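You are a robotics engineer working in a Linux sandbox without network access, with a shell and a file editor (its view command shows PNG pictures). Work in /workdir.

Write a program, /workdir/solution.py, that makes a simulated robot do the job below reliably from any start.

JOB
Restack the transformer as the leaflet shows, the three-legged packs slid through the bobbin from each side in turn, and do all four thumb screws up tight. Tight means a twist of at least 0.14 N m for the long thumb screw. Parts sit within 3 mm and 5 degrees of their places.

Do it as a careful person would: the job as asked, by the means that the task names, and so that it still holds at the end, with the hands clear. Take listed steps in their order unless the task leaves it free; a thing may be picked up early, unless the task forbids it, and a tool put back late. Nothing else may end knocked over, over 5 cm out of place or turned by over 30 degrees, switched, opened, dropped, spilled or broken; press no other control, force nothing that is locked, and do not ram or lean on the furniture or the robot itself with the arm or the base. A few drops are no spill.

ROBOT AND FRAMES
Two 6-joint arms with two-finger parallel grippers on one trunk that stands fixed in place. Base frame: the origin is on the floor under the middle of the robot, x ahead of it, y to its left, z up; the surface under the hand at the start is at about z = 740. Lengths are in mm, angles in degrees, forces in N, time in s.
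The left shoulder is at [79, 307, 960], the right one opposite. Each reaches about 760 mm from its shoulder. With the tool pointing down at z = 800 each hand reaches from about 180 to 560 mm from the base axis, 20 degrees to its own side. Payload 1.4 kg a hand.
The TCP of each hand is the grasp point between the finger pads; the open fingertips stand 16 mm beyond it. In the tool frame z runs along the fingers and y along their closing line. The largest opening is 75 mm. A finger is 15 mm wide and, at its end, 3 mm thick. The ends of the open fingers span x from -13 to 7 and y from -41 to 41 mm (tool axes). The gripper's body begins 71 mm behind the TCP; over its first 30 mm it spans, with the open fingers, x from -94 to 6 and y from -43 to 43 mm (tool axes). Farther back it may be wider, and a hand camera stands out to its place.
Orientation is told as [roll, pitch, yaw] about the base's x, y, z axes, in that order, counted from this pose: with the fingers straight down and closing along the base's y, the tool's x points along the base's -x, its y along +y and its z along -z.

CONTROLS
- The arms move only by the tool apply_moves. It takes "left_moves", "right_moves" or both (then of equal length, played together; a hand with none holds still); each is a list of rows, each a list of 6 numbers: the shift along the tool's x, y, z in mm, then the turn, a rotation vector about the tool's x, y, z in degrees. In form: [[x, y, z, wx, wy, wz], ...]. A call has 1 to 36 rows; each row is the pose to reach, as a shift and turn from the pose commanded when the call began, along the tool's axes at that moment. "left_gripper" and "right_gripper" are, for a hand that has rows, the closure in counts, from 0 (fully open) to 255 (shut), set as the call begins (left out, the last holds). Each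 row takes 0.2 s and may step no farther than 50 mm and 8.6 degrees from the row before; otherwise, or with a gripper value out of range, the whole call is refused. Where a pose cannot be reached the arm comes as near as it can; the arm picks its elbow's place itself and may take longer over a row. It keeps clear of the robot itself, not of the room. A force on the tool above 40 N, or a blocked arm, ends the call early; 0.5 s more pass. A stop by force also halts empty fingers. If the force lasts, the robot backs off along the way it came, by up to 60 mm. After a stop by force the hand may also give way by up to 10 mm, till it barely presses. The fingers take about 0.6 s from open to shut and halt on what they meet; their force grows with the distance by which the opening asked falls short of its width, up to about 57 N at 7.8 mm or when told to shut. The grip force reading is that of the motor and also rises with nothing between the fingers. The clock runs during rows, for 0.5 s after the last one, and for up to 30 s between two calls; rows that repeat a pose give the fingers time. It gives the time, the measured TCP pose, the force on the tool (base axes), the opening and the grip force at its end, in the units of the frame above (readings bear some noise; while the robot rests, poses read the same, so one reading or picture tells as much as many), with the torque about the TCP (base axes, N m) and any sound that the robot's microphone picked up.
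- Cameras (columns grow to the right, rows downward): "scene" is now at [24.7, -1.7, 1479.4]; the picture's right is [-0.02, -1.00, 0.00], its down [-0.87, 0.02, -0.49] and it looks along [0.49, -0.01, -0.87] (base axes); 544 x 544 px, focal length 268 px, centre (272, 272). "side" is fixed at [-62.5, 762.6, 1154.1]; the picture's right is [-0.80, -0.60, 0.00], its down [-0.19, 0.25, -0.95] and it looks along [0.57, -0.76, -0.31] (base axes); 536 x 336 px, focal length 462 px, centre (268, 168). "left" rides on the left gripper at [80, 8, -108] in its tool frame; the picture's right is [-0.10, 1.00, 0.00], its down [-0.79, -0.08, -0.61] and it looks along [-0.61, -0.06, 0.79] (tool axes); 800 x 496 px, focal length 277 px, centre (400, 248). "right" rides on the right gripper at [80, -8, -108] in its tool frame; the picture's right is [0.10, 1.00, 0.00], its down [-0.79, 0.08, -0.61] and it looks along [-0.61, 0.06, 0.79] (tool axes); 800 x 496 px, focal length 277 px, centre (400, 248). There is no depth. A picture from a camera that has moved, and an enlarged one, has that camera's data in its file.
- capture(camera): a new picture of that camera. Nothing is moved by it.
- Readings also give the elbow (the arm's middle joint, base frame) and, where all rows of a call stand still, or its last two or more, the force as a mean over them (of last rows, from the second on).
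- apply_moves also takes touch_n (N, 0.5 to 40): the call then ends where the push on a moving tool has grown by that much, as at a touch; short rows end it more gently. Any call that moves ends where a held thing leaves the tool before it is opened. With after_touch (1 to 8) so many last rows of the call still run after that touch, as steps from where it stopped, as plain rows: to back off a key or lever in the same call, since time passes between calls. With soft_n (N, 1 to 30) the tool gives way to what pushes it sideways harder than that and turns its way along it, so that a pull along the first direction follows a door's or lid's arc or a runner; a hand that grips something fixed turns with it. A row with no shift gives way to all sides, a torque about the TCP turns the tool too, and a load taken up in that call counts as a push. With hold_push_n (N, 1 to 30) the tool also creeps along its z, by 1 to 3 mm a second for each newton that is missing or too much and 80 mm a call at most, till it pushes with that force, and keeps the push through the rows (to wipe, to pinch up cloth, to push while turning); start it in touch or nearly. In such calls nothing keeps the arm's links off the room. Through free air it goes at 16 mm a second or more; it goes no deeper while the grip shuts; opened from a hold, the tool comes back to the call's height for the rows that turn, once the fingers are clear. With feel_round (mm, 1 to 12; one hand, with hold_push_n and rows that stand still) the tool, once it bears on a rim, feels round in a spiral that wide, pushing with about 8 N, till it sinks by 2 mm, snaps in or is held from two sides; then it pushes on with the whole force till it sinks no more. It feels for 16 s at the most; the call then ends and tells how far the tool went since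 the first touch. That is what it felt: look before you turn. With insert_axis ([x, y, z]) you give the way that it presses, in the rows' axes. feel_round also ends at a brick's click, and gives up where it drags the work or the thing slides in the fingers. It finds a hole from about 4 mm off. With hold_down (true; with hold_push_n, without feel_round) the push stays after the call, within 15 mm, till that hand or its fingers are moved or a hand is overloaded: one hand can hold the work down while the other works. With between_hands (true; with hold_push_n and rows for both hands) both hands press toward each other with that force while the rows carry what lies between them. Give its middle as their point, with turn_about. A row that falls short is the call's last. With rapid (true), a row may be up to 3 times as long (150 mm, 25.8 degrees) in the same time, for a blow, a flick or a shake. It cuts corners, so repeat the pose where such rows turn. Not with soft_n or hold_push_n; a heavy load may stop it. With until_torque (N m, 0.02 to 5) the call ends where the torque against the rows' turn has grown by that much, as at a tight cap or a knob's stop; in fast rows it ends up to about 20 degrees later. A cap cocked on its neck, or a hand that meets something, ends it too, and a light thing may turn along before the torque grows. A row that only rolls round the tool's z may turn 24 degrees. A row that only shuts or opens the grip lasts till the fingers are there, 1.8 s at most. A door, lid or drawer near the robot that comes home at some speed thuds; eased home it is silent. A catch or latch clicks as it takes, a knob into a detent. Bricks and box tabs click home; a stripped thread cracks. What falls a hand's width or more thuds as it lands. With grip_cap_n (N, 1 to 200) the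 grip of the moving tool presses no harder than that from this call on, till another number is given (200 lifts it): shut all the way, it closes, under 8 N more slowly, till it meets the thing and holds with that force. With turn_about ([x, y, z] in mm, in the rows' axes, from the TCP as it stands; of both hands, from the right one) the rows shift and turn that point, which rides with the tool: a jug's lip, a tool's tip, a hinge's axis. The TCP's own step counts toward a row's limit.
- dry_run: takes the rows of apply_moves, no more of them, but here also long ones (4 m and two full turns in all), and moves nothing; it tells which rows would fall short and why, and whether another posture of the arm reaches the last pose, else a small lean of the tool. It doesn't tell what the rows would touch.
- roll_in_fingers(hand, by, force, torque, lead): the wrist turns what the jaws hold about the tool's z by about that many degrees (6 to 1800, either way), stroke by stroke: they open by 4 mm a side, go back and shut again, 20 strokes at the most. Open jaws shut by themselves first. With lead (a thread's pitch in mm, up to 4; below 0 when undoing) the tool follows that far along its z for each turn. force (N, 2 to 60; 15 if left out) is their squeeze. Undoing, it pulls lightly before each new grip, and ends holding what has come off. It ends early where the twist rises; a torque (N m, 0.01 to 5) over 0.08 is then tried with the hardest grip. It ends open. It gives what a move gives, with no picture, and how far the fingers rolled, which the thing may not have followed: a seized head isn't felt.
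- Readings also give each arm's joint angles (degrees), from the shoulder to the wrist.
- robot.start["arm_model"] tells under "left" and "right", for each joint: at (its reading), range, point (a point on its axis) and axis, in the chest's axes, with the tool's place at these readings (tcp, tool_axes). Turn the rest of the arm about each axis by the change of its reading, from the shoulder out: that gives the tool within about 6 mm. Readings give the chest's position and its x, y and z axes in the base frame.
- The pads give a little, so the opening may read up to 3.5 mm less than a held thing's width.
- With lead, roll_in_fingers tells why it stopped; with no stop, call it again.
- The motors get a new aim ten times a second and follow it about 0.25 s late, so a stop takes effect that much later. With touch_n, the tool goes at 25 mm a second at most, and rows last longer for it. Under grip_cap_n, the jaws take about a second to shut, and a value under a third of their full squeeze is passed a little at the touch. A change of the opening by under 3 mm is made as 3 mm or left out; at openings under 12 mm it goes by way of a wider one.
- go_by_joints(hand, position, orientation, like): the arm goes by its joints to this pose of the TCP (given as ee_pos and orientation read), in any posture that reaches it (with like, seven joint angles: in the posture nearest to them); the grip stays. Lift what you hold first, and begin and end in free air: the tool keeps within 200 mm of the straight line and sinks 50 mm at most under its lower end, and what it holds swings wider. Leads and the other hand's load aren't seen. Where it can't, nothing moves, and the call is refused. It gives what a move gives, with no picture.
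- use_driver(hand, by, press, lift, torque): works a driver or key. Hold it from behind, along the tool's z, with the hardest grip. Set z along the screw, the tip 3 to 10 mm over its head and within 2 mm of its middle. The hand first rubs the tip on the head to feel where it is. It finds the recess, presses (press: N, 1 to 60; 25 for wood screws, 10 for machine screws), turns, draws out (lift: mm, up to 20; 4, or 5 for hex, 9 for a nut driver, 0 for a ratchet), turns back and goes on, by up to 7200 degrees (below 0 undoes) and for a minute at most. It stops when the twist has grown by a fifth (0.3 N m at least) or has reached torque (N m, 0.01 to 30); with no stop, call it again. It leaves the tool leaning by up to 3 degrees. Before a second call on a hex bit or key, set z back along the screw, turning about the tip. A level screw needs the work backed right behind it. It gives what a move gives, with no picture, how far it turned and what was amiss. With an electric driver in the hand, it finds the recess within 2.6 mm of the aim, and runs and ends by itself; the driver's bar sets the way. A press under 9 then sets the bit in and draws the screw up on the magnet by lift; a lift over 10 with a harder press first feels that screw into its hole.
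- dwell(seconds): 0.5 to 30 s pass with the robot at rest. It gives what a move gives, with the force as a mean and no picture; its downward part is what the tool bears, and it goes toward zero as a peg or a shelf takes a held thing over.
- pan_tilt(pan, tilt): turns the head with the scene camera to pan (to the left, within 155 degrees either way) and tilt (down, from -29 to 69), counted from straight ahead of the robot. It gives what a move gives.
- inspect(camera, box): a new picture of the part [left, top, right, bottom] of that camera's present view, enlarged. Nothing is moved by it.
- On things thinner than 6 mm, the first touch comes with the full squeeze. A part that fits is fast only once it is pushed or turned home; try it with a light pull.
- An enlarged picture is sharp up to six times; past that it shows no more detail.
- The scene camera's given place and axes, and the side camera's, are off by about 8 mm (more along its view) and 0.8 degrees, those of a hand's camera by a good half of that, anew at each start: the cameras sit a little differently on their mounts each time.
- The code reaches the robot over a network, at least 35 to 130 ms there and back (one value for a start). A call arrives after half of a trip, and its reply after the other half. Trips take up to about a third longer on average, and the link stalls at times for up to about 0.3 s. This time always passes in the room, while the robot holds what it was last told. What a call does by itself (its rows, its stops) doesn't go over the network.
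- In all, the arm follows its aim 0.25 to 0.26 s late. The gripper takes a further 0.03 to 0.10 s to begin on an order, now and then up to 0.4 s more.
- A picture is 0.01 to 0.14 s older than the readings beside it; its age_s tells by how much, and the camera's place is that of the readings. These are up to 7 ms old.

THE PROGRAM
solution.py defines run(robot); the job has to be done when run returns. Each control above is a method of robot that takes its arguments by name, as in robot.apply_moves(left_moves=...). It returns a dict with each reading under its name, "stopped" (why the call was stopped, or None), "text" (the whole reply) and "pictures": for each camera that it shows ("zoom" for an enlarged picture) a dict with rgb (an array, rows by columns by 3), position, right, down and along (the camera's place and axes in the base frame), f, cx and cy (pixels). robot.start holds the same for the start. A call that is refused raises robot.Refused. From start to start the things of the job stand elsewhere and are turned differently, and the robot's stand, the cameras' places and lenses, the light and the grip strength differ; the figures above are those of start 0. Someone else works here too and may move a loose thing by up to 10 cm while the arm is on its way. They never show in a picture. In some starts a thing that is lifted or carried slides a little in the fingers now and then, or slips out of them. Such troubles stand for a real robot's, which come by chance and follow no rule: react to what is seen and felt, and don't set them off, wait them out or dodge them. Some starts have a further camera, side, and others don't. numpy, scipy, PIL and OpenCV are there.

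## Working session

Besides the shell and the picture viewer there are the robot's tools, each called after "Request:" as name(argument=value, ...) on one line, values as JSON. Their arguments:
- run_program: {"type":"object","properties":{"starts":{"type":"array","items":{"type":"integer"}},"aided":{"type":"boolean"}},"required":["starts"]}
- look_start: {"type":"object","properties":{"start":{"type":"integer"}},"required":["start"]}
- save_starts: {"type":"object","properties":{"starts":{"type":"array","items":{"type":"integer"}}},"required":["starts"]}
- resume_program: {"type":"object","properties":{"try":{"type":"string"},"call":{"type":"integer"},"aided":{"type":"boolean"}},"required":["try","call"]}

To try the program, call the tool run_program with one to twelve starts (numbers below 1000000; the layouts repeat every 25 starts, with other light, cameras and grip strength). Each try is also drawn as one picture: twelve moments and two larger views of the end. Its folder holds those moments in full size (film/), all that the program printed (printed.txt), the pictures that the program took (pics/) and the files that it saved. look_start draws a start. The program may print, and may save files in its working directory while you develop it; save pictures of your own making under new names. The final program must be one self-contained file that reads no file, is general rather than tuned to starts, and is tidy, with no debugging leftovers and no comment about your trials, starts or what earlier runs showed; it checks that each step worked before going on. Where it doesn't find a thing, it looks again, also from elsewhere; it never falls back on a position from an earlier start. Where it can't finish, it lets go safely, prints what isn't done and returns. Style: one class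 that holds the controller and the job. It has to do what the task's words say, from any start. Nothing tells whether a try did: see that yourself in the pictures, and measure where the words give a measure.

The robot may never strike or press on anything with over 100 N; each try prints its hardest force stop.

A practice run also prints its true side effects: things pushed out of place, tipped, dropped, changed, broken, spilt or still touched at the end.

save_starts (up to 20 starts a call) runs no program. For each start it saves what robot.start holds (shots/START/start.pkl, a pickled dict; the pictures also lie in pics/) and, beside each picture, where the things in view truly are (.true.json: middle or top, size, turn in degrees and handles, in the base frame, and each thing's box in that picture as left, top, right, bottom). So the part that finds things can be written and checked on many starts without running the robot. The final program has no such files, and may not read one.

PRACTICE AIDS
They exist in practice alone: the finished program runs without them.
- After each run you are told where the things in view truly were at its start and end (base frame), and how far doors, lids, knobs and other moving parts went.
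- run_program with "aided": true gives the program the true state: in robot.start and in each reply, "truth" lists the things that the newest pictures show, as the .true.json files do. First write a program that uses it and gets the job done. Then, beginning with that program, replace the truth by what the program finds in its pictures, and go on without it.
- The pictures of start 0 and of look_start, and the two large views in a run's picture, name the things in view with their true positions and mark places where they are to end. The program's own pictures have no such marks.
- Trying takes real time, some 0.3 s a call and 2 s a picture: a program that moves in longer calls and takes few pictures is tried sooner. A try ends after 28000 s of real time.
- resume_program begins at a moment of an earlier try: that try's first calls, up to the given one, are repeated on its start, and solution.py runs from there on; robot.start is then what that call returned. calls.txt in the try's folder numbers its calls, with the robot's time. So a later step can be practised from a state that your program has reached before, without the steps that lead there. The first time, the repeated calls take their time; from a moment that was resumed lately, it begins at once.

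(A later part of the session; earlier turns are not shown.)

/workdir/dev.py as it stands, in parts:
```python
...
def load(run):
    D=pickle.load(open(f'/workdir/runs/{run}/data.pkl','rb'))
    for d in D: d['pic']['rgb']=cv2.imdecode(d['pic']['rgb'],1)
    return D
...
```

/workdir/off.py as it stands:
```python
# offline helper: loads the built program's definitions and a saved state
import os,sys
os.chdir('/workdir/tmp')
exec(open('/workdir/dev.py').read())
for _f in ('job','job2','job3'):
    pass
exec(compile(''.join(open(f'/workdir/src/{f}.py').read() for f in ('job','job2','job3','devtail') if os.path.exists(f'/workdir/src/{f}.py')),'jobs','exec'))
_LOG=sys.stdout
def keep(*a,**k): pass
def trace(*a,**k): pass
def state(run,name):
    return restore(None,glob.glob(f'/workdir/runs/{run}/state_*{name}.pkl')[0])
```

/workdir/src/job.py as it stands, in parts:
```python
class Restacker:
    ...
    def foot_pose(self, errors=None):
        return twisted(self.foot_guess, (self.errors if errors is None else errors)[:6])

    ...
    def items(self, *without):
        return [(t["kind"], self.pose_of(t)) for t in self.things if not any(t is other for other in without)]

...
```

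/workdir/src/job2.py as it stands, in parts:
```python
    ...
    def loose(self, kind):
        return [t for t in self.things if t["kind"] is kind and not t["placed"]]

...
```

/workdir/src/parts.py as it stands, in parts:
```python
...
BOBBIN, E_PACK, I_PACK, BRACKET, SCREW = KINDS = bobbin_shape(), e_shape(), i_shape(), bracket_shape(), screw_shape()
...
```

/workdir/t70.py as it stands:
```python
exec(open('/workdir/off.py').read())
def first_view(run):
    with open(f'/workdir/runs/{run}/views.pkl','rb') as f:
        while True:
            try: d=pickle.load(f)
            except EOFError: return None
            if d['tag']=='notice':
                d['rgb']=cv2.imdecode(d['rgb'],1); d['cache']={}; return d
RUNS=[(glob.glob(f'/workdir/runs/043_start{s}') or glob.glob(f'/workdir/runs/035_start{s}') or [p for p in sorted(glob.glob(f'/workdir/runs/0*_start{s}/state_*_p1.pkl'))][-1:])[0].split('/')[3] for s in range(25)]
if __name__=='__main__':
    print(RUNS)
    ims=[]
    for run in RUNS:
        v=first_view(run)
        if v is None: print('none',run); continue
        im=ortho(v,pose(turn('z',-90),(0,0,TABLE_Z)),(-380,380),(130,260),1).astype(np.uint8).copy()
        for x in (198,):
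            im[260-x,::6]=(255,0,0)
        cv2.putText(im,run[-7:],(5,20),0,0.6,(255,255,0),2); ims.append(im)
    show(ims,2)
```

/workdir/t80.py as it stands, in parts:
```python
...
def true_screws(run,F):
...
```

```bash
cd /workdir && ls && wc -l src/*.py && cat t80.py && cat exp/full.py && cat build.sh
```

```text
__pycache__
build.sh
dev.py
exp
lg.sh
lr.sh
mont.py
off.py
pics
runs
shots
solution.py
src
start0
sub.py
t1.py
t10.py
t11.py
t12.py
t13.py
t14.py
t15.py
t16.py
t17.py
t18.py
t19.py
t2.py
t20.py
t21.py
t22.py
t23.py
t24.py
t25.py
t26.py
t27.py
t28.py
t29.py
t3.py
t30.py
t31.py
t32.py
t33.py
t34.py
t35.py
t36.py
t37.py
t38.py
t39.py
t4.py
t40.py
t41.py
t42.py
t43.py
t44.py
t45.py
t46.py
t47.py
t48.py
t49.py
t5.py
t50.py
t51.py
t52.py
t53.py
t54.py
t55.py
t6.py
t60.py
t61.py
t62.py
t63.py
t64.py
t65.py
t66.py
t67.py
t68.py
t69.py
t7.py
t70.py
t71.py
t72.py
t73.py
t74.py
t75.py
t76.py
t77.py
t78.py
t79.py
t8.py
t80.py
t81.py
t9.py
tl.py
tmp
tr.py
tr.sh
   112 src/devtail.py
   556 src/job.py
   555 src/job2.py
   422 src/job3.py
   150 src/kin.py
   339 src/parts.py
   410 src/vis.py
  2544 total
exec(open('/workdir/t70.py').read().split("if __name__")[0])
import pickle
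log=lambda *a:None
def true_screws(run,F):
    out=None
    with open(f'/workdir/runs/{run}/views.pkl','rb') as f:
        for k in range(3):
            d=pickle.load(f)
            if d['truth'] and sum('long' in t['name'] for t in d['truth'])==4:
                b=[t for t in d['truth'] if 'board' in t['name']]
                foot=d['foot'] if d['foot'] is not None else np.array([10+50*round((F[0]-10)/50),30+50*round((F[1]-30)/50),774.])
                out=[]
                for t in d['truth']:
                    if 'long' in t['name']:
                        R=turn('z',t['yaw']+90)@turn('y',t['tilt']); out.append(pose(R,np.array(t['centre'])-foot+27*R[:,2]))
                return out
def chain(s,seed):
    rng=np.random.default_rng(seed)
    run=RUNS[s]; job=state(run,'p1')
    things,job.leaflet=pickle.load(open(f'first_{run}.pkl','rb'))
    job.things=[dict(t,kind=KINDS[t['kind']]) for t in things]
    ts=true_screws(run,job.foot_pose()[:3,3])
    if ts: job.things=[t for t in job.things if t['kind'] is not SCREW]+[{'kind':SCREW,'T':T,'placed':False} for T in ts]
    for t in job.things:
        if seed and not t['kind']['rails']: t['T']=twisted(t['T'],rng.normal(size=6)*[1.2,1.2,0,0,0,2.5])
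        if t['kind'] is SCREW: t['T']=rested_screw(t['T'],t['T'][:3,3]+[0,0,500],ORIGIN)
    def fail(*a): raise RuntimeError('none')
    job.view_from_above=job.search_for=fail
    out=[]; t0=time.time()
    for step in leaflet_steps():
        kind=step['kind']
        if kind['rails']:
            job.things=[t for t in job.things if not t['kind']['rails']]; job.work=STACK; continue
        for k in range(4):
            try: thing,mv,plan=job.choose(step)
            except RuntimeError:
                out.append('FAIL %s %s'%(kind['name'][:3],[t['T'][:3,3].round().tolist() for t in job.loose(kind)])); 
                if job.loose(kind): job.loose(kind)[0].update(placed=True,T=step['poses'][0],goal=step['poses'][0])
                break
            if plan['cost']>7.5 or plan['cornered']: out.append('%s%s%s w%d %.1f %s'%(kind['name'][:3],'' if mv is step else '>','C'*plan['cornered'],plan['width'],plan['cost'],thing['T'][:2,3].round().astype(int).tolist()))
            thing['T']=plan['goal']
            if mv is not step and kind['long_axis']==0 and plan['goal'][2,2]>0.7: thing['T']=laid_down(kind,turn('z',bearing(plan['goal'][:3,0])),plan['goal'][:2,3],ORIGIN)
            if mv is step:
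                thing.update(placed=True,goal=plan['goal'],T=lifted(plan['goal'],-17*(kind is SCREW))); break
        else: out.append('LOOP '+kind['name'])
    print(s,seed,bool(ts),round(time.time()-t0),'; '.join(out),flush=True)
if __name__=='__main__':
    for s in sys.argv[2:]: chain(int(s),int(sys.argv[1]))
def main(job):
    job.do_job()
    log('END', job.progress())
BUDGET, TROUBLES = 5700, 8
#!/bin/bash
# usage: build.sh main_file [state.pkl]
cd /workdir
cat src/kin.py src/vis.py src/parts.py src/job.py $(ls src/job2.py src/job3.py 2>/dev/null) src/devtail.py $1 > solution.py
if [ -n "$2" ]; then echo "RESUME = '$(realpath $2)'" >> solution.py; else echo "RESUME = None" >> solution.py; fi
python3 -m py_compile solution.py && python3 -m pyflakes solution.py 2>/dev/null
true
```

```bash
cd /workdir && cat src/job2.py
```

```text
    # ------------------------------------------------------------ planning a grip
    def place_costs(self, hand, places, step):
        """The cost of each tool pose (step's poses by grips) for letting go; without end where the arm doesn't reach."""
        at_goal, at_entry = self.joints_for(hand, places), self.joints_for(hand, shifted(places, step["entry"] + 7 * step["outward"] + [0, 0, 15]))
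        costs = np.maximum(strain(at_goal), strain(at_entry)) + step["costs"][:, None] - 0.7 * places[..., :3, 0] @ step["outward"]
        costs += 0.6 * (1 + places[..., 2, 2]) + np.abs(at_goal[..., 4] - 90) / 60
        if step["watched"]:
            costs += 9 * np.maximum(SIDE[hand] * places[..., 1, 2] + 0.55, 0) + 12 * np.maximum(np.abs(places[..., 2, 2]) - 0.35, 0)
        return np.where(np.minimum(reserve(at_goal), reserve(at_entry)) > 4, costs, np.inf)

    def plan(self, thing, T, step, hands=tuple(SIDE), near=None, within=25):
        """The cheapest way to take the part from T to one of the step's poses, or None.
        A cornered part's grip gets by with less room, and so does one that is to stay near a grip already begun."""
        cornered, world, options = thing.get("cornered", False), self.surroundings(without=thing), []
        least = 1.2 - 0.8 * cornered - 1.2 * (near is not None)
        picks, widths, costs = grip_options(thing["kind"], T, cornered)
        costs = costs + 2.5 * sum(apart(picks, P) < 15 for P in self.failed_grips)
        if near is not None:
            costs = costs + np.where(apart(picks, near) < within, apart(picks, near) / 15, np.inf)

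        @lru_cache(maxsize=None)
        def at_pick(hand, i):
            def room(opening, heights):
                return min(self.room_at(hand, hand_bulk(opening), shifted(picks[i], d * way_out(picks[i])), world, 6) for d in heights)

            if room(int(widths[i]), [0]) < least - 0.6:
                return np.inf, 0
            askew = 14 * abs(picks[i, :3, 1] @ T[:3, 2]) * (thing["kind"] is SCREW and widths[i] != HEAD_HEIGHT)
            rooms = []
            for spare in (12, 6):
                opening = min(int(widths[i] + askew + spare), 75)
                free = room(opening, (0, 14, 34))
                rooms.append((0.4 * (6 - free) + (12 - spare) / 6 if free > least else np.inf, opening))
            return min(rooms)[0] + 1.5 * self.screened(hand, picks[i], thing["kind"], T), min(rooms)[1]

        for hand in hands if len(picks) and len(step["poses"]) else ():
            q = self.joints_for(hand, picks)
            left = np.minimum(reserve(q), reserve(self.joints_for(hand, shifted(picks, 40 * way_out(picks)))) + 3)
            able = [i for i in np.flatnonzero((left > 2.8 + least) & np.isfinite(costs)) if not cornered or at_pick(hand, i)[0] < np.inf]
            if able:
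                places = step["poses"][:, None] @ (inv(T) @ picks[able])
                total = (costs + strain(q))[able] + self.place_costs(hand, places, step) - SIDE[hand] * T[1, 3] / 800
                options += [(total[g, i], hand, able[i], g) for g, i in np.argwhere(np.isfinite(total))]
        best = None
        for cost, hand, i, g in sorted(options, key=lambda option: option[0]):
            if best and cost >= best["cost"] - 0.3:
                break
            cost += at_pick(hand, i)[0]
            if cost < (best["cost"] if best else np.inf):
                room = self.room_to_place(hand, step["poses"][g] @ inv(T) @ picks[i], widths[i], step, world)
                if room > 1.0 and (not best or cost + 0.4 * (6 - room) < best["cost"]):
                    best = {"cost": cost + 0.4 * (6 - room), "hand": hand, "pick": picks[i], "opening": at_pick(hand, i)[1],
                            "width": widths[i], "goal": step["poses"][g], "cornered": cornered}
        return best

    def screened(self, hand, pick, kind, T):
        """The share of a part at T that the rack or the work hides from the hand's camera over its grip."""
        eye = (shifted(pick, 30 * way_out(pick)) @ self.mount(hand))[:3, 3]
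        return hidden(move(T, kind["points"][::4]), eye, self.fixed_solids()).mean()

    def room_to_place(self, hand, T, width, step, world):
        """The hand's clearance, beyond what the step needs, as it lets go at T; none if it hides from the scene camera what that has to watch."""
        if step["watched"]:
            shank = step["poses"][0, :3, 3] - [(0, 0, depth) for depth in (40, 30, 20, 10)]
            if hidden(shank, self.scene_pose[:3, 3], self.arm_solids(hand, shifted(T, step["entry"]))).any():
                return 0.0
        room, spare, wide = 6.0, 4.0 * step["watched"], min(int(width) + step["kind"]["release"] - 1, 75)
        for opening, at in ((wide, T), (int(width), T), (int(width), shifted(T, step["entry"])), (wide, shifted(T, 20 * way_out(T)))):
            if room > 0:
                room = min(room, self.room_at(hand, hand_bulk(opening), at, world, 6 + spare) - spare)
        if step.get("deep") and room > 1.1:
            room = min(room, max(1.1, 2 + self.room_at(hand, hand_bulk(wide), lifted(T, -DEEPER), world, 6) / 1.5))
        return room

    def goal_for(self, step, otherwise=None):
        """The step's cheapest pose for the part as it is held."""
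        hand, world = self.held["hand"], self.surroundings()
        places = step["poses"] @ inv(self.held["grip"])
        costs = self.place_costs(hand, places[:, None], step)[:, 0]
        for g in np.argsort(costs)[:np.isfinite(costs).sum()]:
            if self.room_to_place(hand, places[g], self.held["width"], step, world) > 0.5:
                return step["poses"][g]
        return otherwise

    def free_spots(self, thing):
        """Clear places on the board within easy reach, one for each hand."""
        taken = bulk([(self.work, ORIGIN), (RACK_SHAPE, self.board)] + self.rails + self.items(thing))["points"][:, :2]
        spots = move(self.board, [(x, y, 0) for x in range(-125, 106, 15) for y in range(-345, 346, 15)])[:, :2]
        room = np.array([np.linalg.norm(taken - spot, axis=1).min() for spot in spots])
        middles = [move(inv(self.foot_pose()), [380, 60 * SIDE[hand], TABLE_HEIGHT])[:2] for hand in SIDE]
        return [spots[np.argmin(np.linalg.norm(spots - middle, axis=1) + 12 * np.maximum(58 - room, 0))] for middle in middles]

    def step_aside(self, thing, rests, then=None):
        """A move that lays the part on the board; each pose is priced by the move that is to follow from there.
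        A straight pack or a bracket may be let go aslant, since it tips onto its broad face."""
        kind, poses, costs = thing["kind"], [], []
        for spot in self.free_spots(thing):
            for rest, yaw in [(rest, yaw) for rest in rests for yaw in range(0, kind["period"], 30)]:
                plan = self.plan(thing, laid_down(kind, turn("z", yaw) @ rest, spot, self.board), then) if then else {"cost": 0.0}
                for slant in (0, 22, -22, 42, -42)[:5 if rest is LEVEL and kind["long_axis"] == 0 else 1] if plan else ():
                    T = laid_down(kind, turn("z", yaw) @ rest @ turn("x", slant), spot, self.board)
                    poses += [T @ twin for twin in twins_of(kind)]
                    costs += [plan["cost"] + abs(slant) / 20] * len(twins_of(kind))
        return {"kind": kind, "poses": np.array(poses), "costs": np.array(costs), "entry": np.array([0, 0, 14.0]), "outward": np.zeros(3), "watched": False}

    def choose(self, step):
        """The part to take next, its move and the plan for that: the step itself, or else a move aside that makes the step easy."""
        kind = step["kind"]
        if not self.loose(kind):
            self.search_for(kind)
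        moves, options = [step], []
        for stage, rests in enumerate(([], kind["rests"][:1], kind["rests"][1:], [])):
            moves += [self.step_aside(self.loose(kind)[0], rests, moves[-1])] if rests else []
            for thing in self.loose(kind):
                thing["cornered"] = stage == 3
                for move_ in moves[1:] if stage == 3 else moves[stage:]:
                    plan = self.plan(thing, thing["T"], move_)
                    options += [(plan["cost"] + (move_ is not step) + 2 * thing.get("failures", 0), thing, move_, plan)] if plan else []
            log('  options', stage, [round(float(o[0]), 1) for o in options])  #D
            if options and min(option[0] for option in options) < (6, 11, 11, np.inf)[stage]:
                _, thing, move_, plan = min(options, key=lambda option: option[0])
                thing["cornered"] = plan["cornered"]
                return thing, move_, plan
        for thing in [t for t in self.things if not t["placed"] and (t["kind"] is kind or np.linalg.norm(t["T"][:2, 3]) < 95)]:
            hand = self.nearer_hand(thing["T"][:3, 3])
            seen = self.view_from_above(hand, move(thing["T"], thing["kind"]["points"][::4])) and self.look_at(hand, thing, 12)
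            if seen and thing["kind"] is BRACKET and (np.abs(thing["T"][:3, 3]) < (48, 45, 12)).all():
                hand = self.drag_out(thing)
            self.look_for(hand, thing, not seen)
        raise RuntimeError("no hand can take a %s" % kind["name"])

    def nearer_hand(self, point):
        return "left" if move(self.foot_pose(), point)[1] > 0 else "right"

    def loose(self, kind):
        return [t for t in self.things if t["kind"] is kind and not t["placed"]]

    def placed(self, kind):
        return [t for t in self.things if t["kind"] is kind and t["placed"]]

    def search_for(self, kind):
        """Looks for a missing part, with the scene camera and then with the hands' cameras."""
        self.survey()
        for spot in SEARCH_SPOTS:
            if self.loose(kind):
                return
            points = move(self.board, [(spot[0] + x, spot[1] + y, BOARD_Z + 2) for x in (-20, 0, 20) for y in (-60, 0, 60)])
            hand = self.nearer_hand(points[4])
            if self.view_from_above(hand, points):
                self.notice(self.picture(hand, points, 70), 10, [kind])
        if not self.loose(kind):
            self.ghosts = []
            raise RuntimeError("a %s is nowhere to be seen" % kind["name"])

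    # ------------------------------------------------------------ taking a part
    def sight_board(self, hand, view, place, radius):
        """Corrects the hand's pose by all that should show round a place on the board; gives the correction if it is too doubtful to make."""
        frame = pose(None, place)
        items = [(self.work, ORIGIN), (FIXTURE, self.board)] + [(m, T) for m, T in self.rails + self.items(self.held) if np.linalg.norm(T[:3, 3] - place) < 220]
        model, spread = joined(items, view, frame), np.array([0.35, 0.35, 0.3, 0.04, 0.04, 0.05]) * radius
        starts = [frame] + search(model, [shifted(frame, k * radius * unit(view["T"][:3, 3] - place)) for k in (-0.6, -0.3, 0, 0.3, 0.6)], view, radius, keep=6)
        fit = max((refine(model, T, [view], spread, frame, (2.5, 1.6, 1.2, 0.8)) for T in starts), key=evidence)
        log('  board', round(fit["match"], 2), fit["count"], twist(fit["T"], frame))  #D
        return self.anchor(hand, view, fit["T"] @ inv(frame)) if trusted(fit) else fit["T"] @ inv(frame)

    def look_at(self, hand, thing, radius):
        """Measures a lying part, and its neighbours, with the hand's camera; tells whether it is there, or hidden as it should be."""
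        view = self.picture(hand, move(thing["T"], thing["kind"]["points"]), 55)
        doubtful = self.sight_board(hand, view, thing["T"][:3, 3], radius)
        keep(self, view, 'look')  #D
        if self.in_view(thing, view) < 0.3:
            return True
        score, T = self.refit(thing, view, radius)
        if radius > 5 and score < 0.58:
            uv = project(view, move(thing["T"], thing["kind"]["painted"].mean((0, 1))))[0]
            fit = fit_lying(thing["kind"], uv, view, self.known_solids(thing), self.board, self.board @ self.leaflet)
            log('  anew', round(fit["score"], 2), twist(fit.get("T", T), thing["T"]))  #D
            if fit["score"] > score + 0.06:
                score, T = fit["score"], self.settled(thing["kind"], fit["T"], view)
        if score < (LIKELY if radius > 5 else LIKELY - 0.08):
            return False
        if doubtful is not None and np.linalg.norm((doubtful @ thing["T"] - T)[:2, 3]) < 1.5:
            self.anchor(hand, view, doubtful)
            T = self.settled(thing["kind"], inv(doubtful) @ T, view)
        thing["T"] = T
        for other in self.things if radius > 5 else ():
            if other is not thing and not other["placed"] and self.in_view(other, view) > 0.6:
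                score, T = self.refit(other, view, 6)
                if score > LIKELY + 0.1:
                    other["T"] = T
        self.discover(view, [thing["kind"]] if radius > 5 else [])
        return True

    def view_from_above(self, hand, points):
        """Brings the hand's camera to where it sees the points from above; tells whether there is such a place."""
        T = self.viewpoint(hand, points, lambda direction, q: strain(q) + 3 * direction[2], (190, 240), self.fixed_solids(), 30, (50, 65, 80, 90))
        if T is not None:
            self.park(OTHER[hand])
            self.travel(hand, T, 25)
        return T is not None

    def pick(self, thing, step, plan):
        """Takes the part, looking again on the way down; gives the plan as carried out, or None."""
        hand, kind = plan["hand"], thing["kind"]
        self.park(OTHER[hand])
        if self.screened(hand, plan["pick"], kind, thing["T"]) > 0.4 and self.view_from_above(hand, move(thing["T"], kind["points"][::4])):
            if not self.look_at(hand, thing, 12):
                return self.look_for(hand, thing)
            plan = self.plan(thing, thing["T"], step, (hand,), plan["pick"])
            if plan is None:
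                return None
        self.travel(hand, shifted(plan["pick"], 42 * way_out(plan["pick"])))
        self.jaws(hand, plan["opening"])
        for height, radius in ((42, 12), (16, 4)):
            if radius < 5:
                self.approach(hand, shifted(plan["pick"], height * way_out(plan["pick"])), 8 * way_out(plan["pick"]), 2.5, tries=2)
            if not self.look_at(hand, thing, radius):
                self.withdraw(hand)
                return self.look_for(hand, thing)
            earlier, plan = plan, self.plan(thing, thing["T"], step, (hand,), plan["pick"], 25 if radius > 5 else 12)
            if plan is None:
                return self.withdraw(hand)
            if plan["opening"] != earlier["opening"]:
                self.jaws(hand, plan["opening"])
        if not self.grasp(hand, thing, plan["pick"], plan["width"], plan["opening"]):
            self.failed_grips.append(plan["pick"])
            return self.look_for(hand, thing)
        self.glide_near(hand, shifted(plan["pick"], 35 * way_out(plan["pick"])), 8)
        self.measure_grip(self.picture(hand, move(self.pose_of(thing), kind["points"]), 12))
< truncated lines 231-279 >
... it has slid in the fingers."""
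        thing, kind = self.held, self.held["kind"]
        hand, T = thing["hand"], self.pose_of(thing)
        P = self.tool_pose(hand)
        views = [crop(view, T[:3, 3], 90, self.known_solids(thing))]
        axes = np.kron(np.eye(2), P[:3, :3].T)
        loose = axes.T @ np.diag(1 / np.array([4, 1, 4, 2, kind["pivot"], 2]) ** 2) @ axes
        fit = refine(kind, T, views, 16 * loose, None, (1.0, 0.6, 0.4, 0.3))

        def worth(item):
            return evidence(item) - 1.5 * twist(item["T"], T) @ loose @ twist(item["T"], T)

        if fit["match"] < 0.9 * thing["match"] or not thing["match"]:
            pivots = [P @ grip for grip in pivoted(thing["grip"], 18 if kind["pivot"] > 4 else 0)]
            need = worth(fit) + (0.06 if thing["match"] else -0.02) * fit["count"]
            for start in [T] + search(kind, pivots, views[0], 9):
                wide = refine(kind, start, views, loose, None, (2.5, 1.6, 1.0, 0.6, 0.4, 0.3))
                if worth(wide) > need:
                    fit = max(wide, polish(kind, wide, views, loose, T), key=worth)
                    need = worth(fit)
        log('  grip', round(fit["match"], 2), fit["count"], twist(inv(P) @ fit["T"], thing["grip"]))  #D
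        if fit["match"] > 0.4:
            thing["grip"], thing["match"] = inv(P) @ fit["T"], fit["match"]

    # ------------------------------------------------------------ putting a part in its place
    def sight_work(self, hand, radius):
        """A picture of the work, by which the hand's pose is corrected."""
        points = np.vstack([FOOT["points"]] + [move(self.pose_of(t), t["kind"]["points"]) for t in self.things if t["placed"] or t is self.held])
        view = self.picture(hand, points, 2 + radius)
        fit = self.fit_foot(view, radius)
        if not trusted(dict(fit, match=fit["match"] - 0.08)):
            fit = max(fit, self.fit_foot(view, 14), key=lambda item: item["match"])
        log('  work', hand, round(fit["match"], 2), fit.get("count"), twist(fit["T"], ORIGIN))  #D
        if fit["match"] > 0.3 and np.linalg.norm(fit["T"][:3, 3]) > 1.2:
            self.anchor(hand, view, fit["T"])
            fit = self.fit_foot(view, 4)
            log('   again', round(fit["match"], 2), fit.get("count"), twist(fit["T"], ORIGIN))  #D
        if not trusted(fit):
            keep(self, view, 'nofoot')  #D
            raise RuntimeError("the foot doesn't show in the %s hand's picture" % hand)
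        self.anchor(hand, view, fit["T"])
        return view

    def sight_load(self, radius):
        """Measures where the held part is over the work; a screw is seen by the other hand, since its head hides it from above."""
        thing, hand = self.held, self.held["hand"]
        if thing["kind"] is SCREW:
            views = self.two_views(OTHER[hand])
            pivots = [self.tool_pose(hand) @ T for T in pivoted(thing["grip"], 18 if radius > 5 else 6)]
            T = self.fit_screw(thing, views, pivots, radius + 4)
            if T is None:
                raise RuntimeError("the screw doesn't show in the fingers")
            log('  grip', twist(inv(self.tool_pose(hand)) @ T, thing["grip"]))  #D
            thing["grip"] = inv(self.tool_pose(hand)) @ T
        else:
            views = [self.sight_work(hand, radius)]
            self.measure_grip(views[0])
        for view in views:  #D
            keep(self, view, 'work')  #D
        return views

    def measure_placed(self, thing, views, radius=2.0, least=0.35):
        """Measures where a part lies on its level in the stack; tells whether it shows there."""
        kind, T = thing["kind"], thing["T"]
        views = [crop(view, T[:3, 3], 80, self.known_solids(thing)) for view in views]
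        starts = [shifted(T, (x, y, 0)) for x, y in ((0, 0), (1.2, 0), (-1.2, 0), (0, 1.5), (0, -1.5))] + search(kind, [T], views[0], radius, True, 0.3)
        fits = [refine(kind, start, views, (radius, radius, 0.01, 0.01, 0.01, 1.5 * radius), T, (1, 0.6, 0.4, 0.3)) for start in starts]
        fit = max(fits, key=evidence)
        log('  placed', kind["name"], round(fit["match"], 2), fit["count"], twist(fit["T"], thing["goal"])[[0, 1, 5]])  #D
        if fit["match"] > least:
            thing["T"] = fit["T"]
        return fit["match"] > least

    def is_at(self, goal, tolerance):
        """Whether the held part rests within the tolerance of a pose."""
        thing = self.held
        miss = self.miss(thing["hand"], goal @ inv(thing["grip"]), move(thing["grip"], thing["kind"]["marks"]))
        log('  at', twist(self.pose_of(thing), goal), miss, truths(self.pose_of(thing)[:3, 3], 4))  #D
        return bool((miss < tolerance).all())

    def bring(self, goal, run_up, tolerance, tries=4):
        """Brings the held part to a pose by the readings."""
        thing = self.held
        return self.approach(thing["hand"], goal @ inv(thing["grip"]), run_up, tolerance, move(thing["grip"], thing["kind"]["marks"]), tries)

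    def steer(self, goal, run_up, tolerance, rounds=4):
        """Brings the held part to a pose, checked by pictures; tells whether it rests there."""
        for _ in range(rounds):
            self.bring(goal, run_up, tolerance)
            self.sight_load(3)
            if self.is_at(goal, tolerance):
                return True
        return False

    def carry(self, *goals, **options):
        self.glide(self.held["hand"], *[goal @ inv(self.held["grip"]) for goal in goals], **options)

    def side_step(self, outward):
        """A run-up from above and from one side, by which the play in the first joint of the holding arm is taken up."""
        across = turn("z", self.joints(self.held["hand"])[0])[:, 1]
        return 5 * np.copysign(1, across @ outward) * across + [0, 0, 3]

    def seat_bobbin(self, goal, entry):
        """Lowers the bobbin into the frame; from the frame's rim it is lifted and aimed anew."""
        for _ in range(6):
            self.steer(shifted(goal, entry), self.side_step((1, 0, 0)), (0.55, 0.55, 1.2), 3)
            self.carry(lifted(goal, 6), step=2.5)
            if self.pose_of(self.held)[2, 3] < goal[2, 3] + 8:
                self.carry(lifted(goal, 0.8), step=2.5)
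                self.sight_load(3)
                if self.is_at(goal, 2.5):
                    return
        raise RuntimeError("the bobbin doesn't go into the frame")

    def enter_bobbin(self, goal, outward):
        """Feeds the first millimetres of a three-legged pack into the bobbin, swaying till its legs pass the flange; the arm sinks as it sways."""
        sways, rise = ((32.4, 0), (31.7, 1.4), (31, -1.4), (30.3, 1.4), (29.6, -1.4), (29, 0), (28, 0)), 0.8
        for _ in range(5):
            self.steer(shifted(goal, 35 * outward), 5 * outward + [0, 0, 0.5], (0.9, 1.6, 0.75), 3)
            self.carry(*[shifted(goal, depth * outward + [x, 0, rise]) for depth, x in sways], step=1.5)
            self.sight_load(3)
            if self.is_at(shifted(goal, 28 * outward), (1.8, 2.2, 1.6)):
                return
            rise = np.clip(rise + 0.7 * (goal - self.pose_of(self.held))[2, 3], -0.8, 2.2)
        raise RuntimeError("a three-legged pack doesn't enter the bobbin")

    def slide_in(self, goal, outward):
        """Slides a three-legged pack through the bobbin, clear of the layer below, in short moves."""
        hand, level = self.held["hand"], lifted(goal, 2.5 if goal[2, 3] < STACK_Z - LAYER else 1.2)
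        self.enter_bobbin(level, outward)
        for depth in (20, 12, 4):
            station = shifted(level, depth * outward)
            self.carry(station, step=2.5)
            if not self.is_at(station, (2.5, 3.5, 3.2)):
                raise RuntimeError("a three-legged pack sticks in the bobbin")
            self.learn(hand, station @ inv(self.held["grip"]))
        self.sight_load(3)
        if not self.steer(lifted(goal, 0.9), 3.5 * outward, (0.7, 0.8, 1.0), 2) and not self.is_at(goal, (1.5, 2.5, 2.5)):
            raise RuntimeError("a three-legged pack doesn't go all the way in")

    def lay_on_stack(self, goal, outward):
        """Brings a straight pack or a bracket over its place and up to the bobbin's flange; sets it right if it is then seen askew."""
        thing, hand, near = self.held, self.held["hand"], shifted(goal, 0.6 * outward + [0, 0, 1.0])
        run_up, tolerance = 3 * outward + [0, 0, 2.5], (0.55, 1.0, 0.9)
        self.steer(near, run_up, tolerance, 3)
        for _ in range(5):
            if not self.is_at(near, (1.2, 2.0, 1.6)):
                raise RuntimeError("a %s doesn't come to its place" % thing["kind"]["name"])
            self.carry(shifted(goal, -1.2 * outward + [0, 0, 0.8]), step=0.7)
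            if not self.measure_placed(thing, self.leave(goal), 4):
                break
            if (np.abs(twist(thing["T"], goal)[[0, 1, 5]]) < (2.2 if thing["kind"] is BRACKET else 1.4, 2.2, 2.5)).all():
                return
            self.grasp(hand, thing, thing["T"] @ inv(thing["grip"]), thing["width"], thing["width"] + 8)
            if not self.held:
                break
            self.bring(near, run_up, tolerance)
            self.sight_work(hand, 3)
            self.bring(near, run_up, tolerance)
        thing["placed"] = False
        raise RuntimeError("a %s doesn't lie in its place" % thing["kind"]["name"])

    def let_go(self):
        thing = self.held
        thing["T"] = self.pose_of(thing)
        self.held, self.retreat = None, None
        self.jaws(thing["hand"], thing["width"] + thing["kind"]["release"], 3)
        self.withdraw(thing["hand"], 25)

    def leave(self, goal):
        """Lets the part go in its place; gives a view of it from above that."""
        thing = self.held
        self.let_go()
        T = pose(turn("z", rotvec(thing["T"] @ inv(goal))[2]) @ goal[:3, :3], (*thing["T"][:2, 3], goal[2, 3]))
        thing.update(placed=True, goal=goal, T=T, flush=False, snug=False, doubted=False)
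        view = self.sight_work(thing["hand"], 4)
        keep(self, view, 'left')  #D
        log('  TRUTH', truths(goal[:3, 3], 16))  #D
        return [view]

    def place(self, step, goal):
        """Puts the held part in its place."""
        thing, hand, outward = self.held, self.held["hand"], step["outward"]
        entry = shifted(goal, step["entry"])
        self.travel(hand, shifted(entry, 5 * outward + [0, 0, 18]) @ inv(thing["grip"]), 12)
        self.sight_load(8)
        self.steer(shifted(entry, 3 * outward + [0, 0, 3]), 4 * outward + [0, 0, 3], 2.0, 1)
        self.retreat = shifted(entry, 4 * outward) @ inv(thing["grip"])
        if thing["kind"] is BOBBIN:
            self.seat_bobbin(goal, step["entry"])
            self.measure_placed(thing, self.leave(goal))
        elif thing["kind"] is E_PACK:
            self.slide_in(goal, outward)
            self.measure_placed(thing, self.leave(goal))
        else:
            self.lay_on_stack(goal, outward)

    def lay_down(self, aside):
        """Lays the held part on the board, at one of the move's poses."""
        thing, hand, goal = self.held, self.held["hand"], self.goal_for(aside)
        if goal is None:
            raise RuntimeError("there is no place to lay a %s down" % thing["kind"]["name"])
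        self.travel(hand, lifted(goal, 22) @ inv(thing["grip"]), 12)
        view = self.picture(hand, np.vstack([FOOT["points"], move(self.pose_of(thing), thing["kind"]["points"])]), 10)
        fit = self.fit_foot(view, 8)
        if fit["match"] > 0.5:
            self.anchor(hand, view, fit["T"])
        self.measure_grip(view)
        self.bring(lifted(goal, 8), (0, 0, 6), 1.5, 2)
        self.carry(lifted(goal, 0.5), step=2.5)
        self.let_go()
        if thing["kind"]["long_axis"] == 0 and max((goal @ twin)[2, 2] for twin in thing["kind"]["twins"]) > 0.7:
            thing["T"] = laid_down(thing["kind"], turn("z", bearing(goal[:3, 0])), thing["T"][:2, 3], self.board)

    def back_off(self):
        """Finds out whether the part is still held, and takes the hands back from the work."""
        thing = self.held
        if thing:
            hand = thing["hand"]
            self.resume_step(hand)
            self.jaws(hand, 0, 2)
            if not self.has_width(hand, thing["width"]):
                self.things, self.held = [t for t in self.things if t is not thing], None
                self.jaws(hand, thing["width"] + 8, 3)
            elif self.retreat is not None:
                self.glide_near(hand, self.retreat, 3)
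        self.retreat = None
        for hand in SIDE:
            if self.tool_pose(hand)[2, 3] < 110:
                if not self.holds(hand) and self.reply[hand + "_grip_force"] > 3:
                    self.resume_step(hand)
                    self.jaws(hand, self.opening(hand) + 14, 3)
                self.withdraw(hand, 25)

    def put_away(self):
        """Lays what is held on the board."""
        thing = self.held
        if thing:
            with suppress(RuntimeError):
                self.park(OTHER[thing["hand"]])
            thing["match"] = 0.0
            self.measure_grip(self.picture(thing["hand"], move(self.pose_of(thing), thing["kind"]["points"]), 15))
            aside = self.step_aside(thing, thing["kind"]["rests"])
            if self.goal_for(aside) is None:
                upright = tool(0, -15) @ thing["grip"]
                aside = self.step_aside(thing, [upright[:3, :3], turn("z", 180) @ upright[:3, :3]])
            self.lay_down(aside)

    def set_down(self):
        """Lowers what is held till it touches something, and lets it go there."""
        thing = self.held
        if thing:
            points = move(self.pose_of(thing), thing["kind"]["points"])
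            self.resume_step(thing["hand"])
            with suppress(RuntimeError):
                self.carry(lifted(self.pose_of(thing), (floor_height(points, self.board) - points[:, 2]).max()), step=4, touch_n=15)
            self.let_go()

    def recover(self):
        self.back_off()
        self.put_away()
        if self.rails:
            self.survey()

    def do_step(self, step):
        """Takes a part of the step's kind and puts it in its place, or first lays it where it is easier to take."""
        thing, move_, plan = self.choose(step)
        log('STEP' if move_ is step else 'ASIDE', step["kind"]["name"], plan["hand"], round(plan["cost"], 1), twist(thing["T"], ORIGIN), self.joints_for(plan["hand"], plan["pick"]).round(), self.joints_for(plan["hand"], plan["goal"] @ inv(thing["T"]) @ plan["pick"]).round())  #D
        plan = self.pick(thing, move_, plan)
        if plan is None:
            thing["failures"] = thing.get("failures", 0) + 1
        elif move_ is not step:
            self.lay_down(move_)
        elif step["kind"] is SCREW:
            self.put_screw(self.goal_for(step, plan["goal"]))
        else:
            self.place(step, self.goal_for(step, plan["goal"]))
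```

```bash
cd /workdir && sed -n 228,282p src/job2.py
```

```text
            return self.look_for(hand, thing)
        self.glide_near(hand, shifted(plan["pick"], 35 * way_out(plan["pick"])), 8)
        self.measure_grip(self.picture(hand, move(self.pose_of(thing), kind["points"]), 12))
        return plan

    def grasp(self, hand, thing, T, width, opening):
        """Brings the open fingers to T and shuts them on the part; tells whether they hold it."""
        self.approach(hand, T, 7 * way_out(T), (1.3, 1.3, 0.8), FINGER_MARKS[:2] * [1, 0.4, 1])
        log('  at pick', twist(self.tool_pose(hand), T))  #D
        grip = inv(T) @ thing["T"]
        grip[[0, 2], 3] = (inv(self.tool_pose(hand)) @ thing["T"])[[0, 2], 3]
        if thing["kind"] is SCREW:
            axis, middle = grip[:3, 2], move(grip, move(inv(grip), PAD) * [0, 0, 1])
            squared = unit(axis * ([0, 1, 0] if width == HEAD_HEIGHT else [1, 0, 1]))
            grip = pose(from_rotvec(np.degrees(np.cross(axis, squared))), middle) @ shifted(grip, -middle)
        self.jaws(hand, 0, 7, grip_cap_n=thing["kind"]["force"])
        log('  gripped', self.opening(hand), self.reply[hand + "_grip_force"])  #D
        if not self.has_width(hand, width):
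            self.jaws(hand, opening, 3)
            self.withdraw(hand)
            return False
        thing.update(hand=hand, grip=grip, width=width, match=0.0, placed=False)
        self.held = thing
        return True

    def has_width(self, hand, width):
        return max(width - 4, 0.25) < self.opening(hand) < width + 2.5

    def withdraw(self, hand, height=35):
        self.resume_step(hand)
        T = self.tool_pose(hand)
        self.glide_near(hand, shifted(T, height * way_out(T)), 10)

    def drag_out(self, thing):
        """Draws a bracket away from the stack, the shut fingertips pressed on its leaf that lies flat; tells which hand did."""
        site = min(move(thing["T"], [(0, -1, 1), (0, 9, 10.5)]), key=lambda point: point[2])
        outward = np.sign(site) * np.eye(3)[np.argmax(np.abs(site[:2]) - [33, 27.5])]
        hand, (T,), _ = self.come_over([site + [0, 0, 7.5]], (0, 90, -90), 0)
        self.approach(hand, T, (0, 0, 6), 1.0, tries=3)
        self.glide(hand, lifted(T, -7), lifted(T, -7), shifted(T, 22 * outward - [0, 0, 7]), step=2.5)
        log('  dragged', twist(self.tool_pose(hand), T), self.reply[hand + "_wrist_force"], truths(site, 50))  #D
        self.withdraw(hand, 60)
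        return hand

    def look_for(self, hand, thing, in_vain=True):
        """Forgets a part that is not as it seemed, and looks round for it."""
        self.things = [t for t in self.things if t is not thing]
        self.ghosts += [thing["T"][:3, 3]] * in_vain
        self.notice(self.picture(hand, thing["T"][None, :3, 3], 130), 8, [thing["kind"]])

    def measure_grip(self, view):
        """Fits the held part in the view, also if it has slid in the fingers."""
        thing, kind = self.held, self.held["kind"]
        hand, T = thing["hand"], self.pose_of(thing)
        P = self.tool_pose(hand)
```

```bash
cd /workdir && cat t70.py && cat t81.py && python3 - <<'E'
import pickle,numpy as np
d=pickle.load(open('tmp/true_screws.pkl','rb'))
for k,v in d.items(): print(k,[ (np.array(T)[:3,3].round().astype(int).tolist() if T is not None else None) for T in v])
E
```

```text
exec(open('/workdir/off.py').read())
def first_view(run):
    with open(f'/workdir/runs/{run}/views.pkl','rb') as f:
        while True:
            try: d=pickle.load(f)
            except EOFError: return None
            if d['tag']=='notice':
                d['rgb']=cv2.imdecode(d['rgb'],1); d['cache']={}; return d
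RUNS=[(glob.glob(f'/workdir/runs/043_start{s}') or glob.glob(f'/workdir/runs/035_start{s}') or [p for p in sorted(glob.glob(f'/workdir/runs/0*_start{s}/state_*_p1.pkl'))][-1:])[0].split('/')[3] for s in range(25)]
if __name__=='__main__':
    print(RUNS)
    ims=[]
    for run in RUNS:
        v=first_view(run)
        if v is None: print('none',run); continue
        im=ortho(v,pose(turn('z',-90),(0,0,TABLE_Z)),(-380,380),(130,260),1).astype(np.uint8).copy()
        for x in (198,):
            im[260-x,::6]=(255,0,0)
        cv2.putText(im,run[-7:],(5,20),0,0.6,(255,255,0),2); ims.append(im)
    show(ims,2)
exec(open('/workdir/t70.py').read().split("if __name__")[0])
import pickle,re
out={}
for s,run in enumerate(RUNS):
    job=state(run,'p1'); F=job.foot_pose()[:3,3]; cs=None
    with open(f'/workdir/runs/{run}/views.pkl','rb') as f:
        for k in range(40):
            try: d=pickle.load(f)
            except EOFError: break
            if d['truth'] and sum('long' in t['name'] for t in d['truth'])==4:
                foot=d['foot'] if d['foot'] is not None else np.array([10+50*round((F[0]-10)/50),30+50*round((F[1]-30)/50),774.])
                cs=[np.array(t['centre'])-foot for t in d['truth'] if 'long' in t['name']]; break
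    fits=[]
    for log_ in glob.glob(f'/workdir/runs/0*_start{s}/log.txt'):
        for l in open(log_):
            m=re.search(r'(found|STEP|ASIDE) thumb screw (?:left |right )?([\d.]+) \[([^\]]*)\]',l)
            if m:
                tw=np.array(m[3].split(),float)
                if len(tw)==6: fits.append((float(m[2]) if m[1]=='found' else 0.6,twisted(ORIGIN,tw)))
    res=[]
    for c in cs or []:
        near=[(sc-0.02*np.linalg.norm((move(T,(0,0,-27))-c)[:2]),T) for sc,T in fits if np.linalg.norm((move(T,(0,0,-27))-c)[:2])<9]
        if near:
            T=max(near,key=lambda a:a[0])[1]; res.append(shifted(T,c-move(T,(0,0,-27))))
        else: print('   unknown',s,c.round())
    out[s]=res; print(s,run,[T[:2,3].round().astype(int).tolist() for T in res])
pickle.dump(out,open('true_screws.pkl','wb'))
0 [[139, -127, -12], [142, -163, -13], [124, -50, -12], [81, -226, -13]]
1 [[0, -201, -11], [-114, -291, -13], [79, -248, -12]]
2 [[78, -265, -13], [-22, -274, -13], [-155, -330, -12], [40, -298, -12]]
3 [[158, -272, -24], [40, -320, -13], [117, 29, -13], [-18, -202, -13]]
4 [[-41, -317, -13], [-132, -292, -13], [161, -17, -26], [-94, -308, -13]]
5 [[96, 121, -10], [108, -316, -12], [160, -202, -24], [165, -310, -22]]
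6 [[131, -85, -12], [84, -192, -12], [-182, -81, -24], [-92, -208, -12]]
7 [[166, -128, -24], [125, -3, -11], [-62, -313, -12], [-135, -285, -14]]
8 []
9 []
10 [[131, 85, -12], [143, -322, -14], [76, -218, -12]]
11 [[-181, -287, -26], [84, -189, -13], [161, -157, -26], [-21, -335, -12]]
12 [[-61, -239, -12], [84, -331, -12], [165, -311, -23], [170, -53, -25]]
13 [[56, -245, -13], [-40, -216, -11]]
14 [[82, -288, -12], [-50, -291, -12], [-125, -305, -14], [-151, -200, -10]]
15 [[-125, -290, -11]]
16 []
17 [[127, -36, -12], [-77, -200, -13], [23, -317, -13], [134, -332, -12]]
18 [[168, -98, -23], [161, -39, -24], [70, -273, -13], [-66, -304, -13]]
19 [[111, -19, -13], [164, 20, -24], [28, -214, -13], [-80, -286, -13]]
20 [[85, -300, -13], [-52, -198, -12], [122, 39, -12], [-148, -321, -13]]
21 [[83, -229, -12], [-16, -315, -12], [-164, -203, -12]]
22 [[173, -213, -24], [124, -99, -13], [-198, -148, -24], [161, -316, -25]]
23 [[126, -51, -12], [156, 144, -21], [67, -211, -13], [138, -166, -7]]
24 [[129, 74, -12], [-183, -43, -24], [185, -230, -24]]
```

```bash
cd /workdir && python3 - <<'E'
s=open('t80.py').read()
a=s.index('def true_screws'); b=s.index('def chain')
s=s[:a]+'''TS=pickle.load(open('/workdir/tmp/true_screws.pkl','rb'))
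'''+s[b:]
s=s.replace("ts=true_screws(run,job.foot_pose()[:3,3])","ts=TS[s]")
s=s.replace("if kind['rails']:\n            job.things","if kind is SCREW and not job.loose(kind): break\n        if kind['rails']:\n            job.things")
open('t80.py','w').write(s)
E
cat off.py | head -60
export OMP_NUM_THREADS=1 OPENBLAS_NUM_THREADS=1
(timeout 560 python3 t80.py 0 23 21 18 19 16 8 17 0 1 2 3 4 > tmp/o1.txt 2>&1 &) ; timeout 560 python3 t80.py 0 15 13 24 10 5 6 7 9 11 12 14 20 22 > tmp/o2.txt 2>&1; cat tmp/o1.txt tmp/o2.txt
```

```text
# offline helper: loads the built program's definitions and a saved state
import os,sys
os.chdir('/workdir/tmp')
exec(open('/workdir/dev.py').read())
for _f in ('job','job2','job3'):
    pass
exec(compile(''.join(open(f'/workdir/src/{f}.py').read() for f in ('job','job2','job3','devtail') if os.path.exists(f'/workdir/src/{f}.py')),'jobs','exec'))
_LOG=sys.stdout
def keep(*a,**k): pass
def trace(*a,**k): pass
def state(run,name):
    return restore(None,glob.glob(f'/workdir/runs/{run}/state_*{name}.pkl')[0])
23 0 True 43 thu>C w12 6.2 [126, -51]; thu>C w12 6.4 [156, 144]; thu>C w4 18.8 [138, -166]
21 0 True 47 bra>C w66 7.2 [97, 299]
18 0 True 72 thu>C w12 8.3 [168, -98]; thu>C w12 10.2 [161, -39]
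19 0 True 23 thu>C w4 14.7 [164, 20]
16 0 False 49 bra> w66 8.4 [101, -388]; FAIL bra [[-77.0, 400.0, -21.0]]; FAIL thu [[218.0, -7.0, -25.0]]
8 0 False 39 thu> w8 9.5 [80, -227]; thu>C w18 7.5 [162, -320]
17 0 True 25 bra> w2 9.0 [-15, 411]
0 0 True 40 thu>C w12 11.7 [142, -163]
1 0 True 33 thu> w18 7.6 [79, -248]
2 0 True 20 
15 0 True 1 
13 0 True 14 bra> w2 7.6 [80, -407]
24 0 True 41 thu>C w12 6.8 [129, 74]; thu>C w12 8.2 [185, -230]
10 0 True 26 
5 0 True 44 thu> w8 8.5 [108, -316]; thu>C w12 9.2 [160, -202]
6 0 True 53 thu> w8 9.0 [84, -192]; thu>C w8 10.2 [-182, -81]
7 0 True 19 thu>C w12 8.9 [166, -128]
9 0 False 24 
11 0 True 42 thu> w8 8.5 [161, -157]; thu> w18 9.5 [-181, -287]
12 0 True 22 
14 0 True 13 
20 0 True 43 thu>C w12 6.9 [85, -300]
22 0 True 47 thu> w8 8.5 [161, -316]; thu>C w18 11.0 [-198, -148]
```

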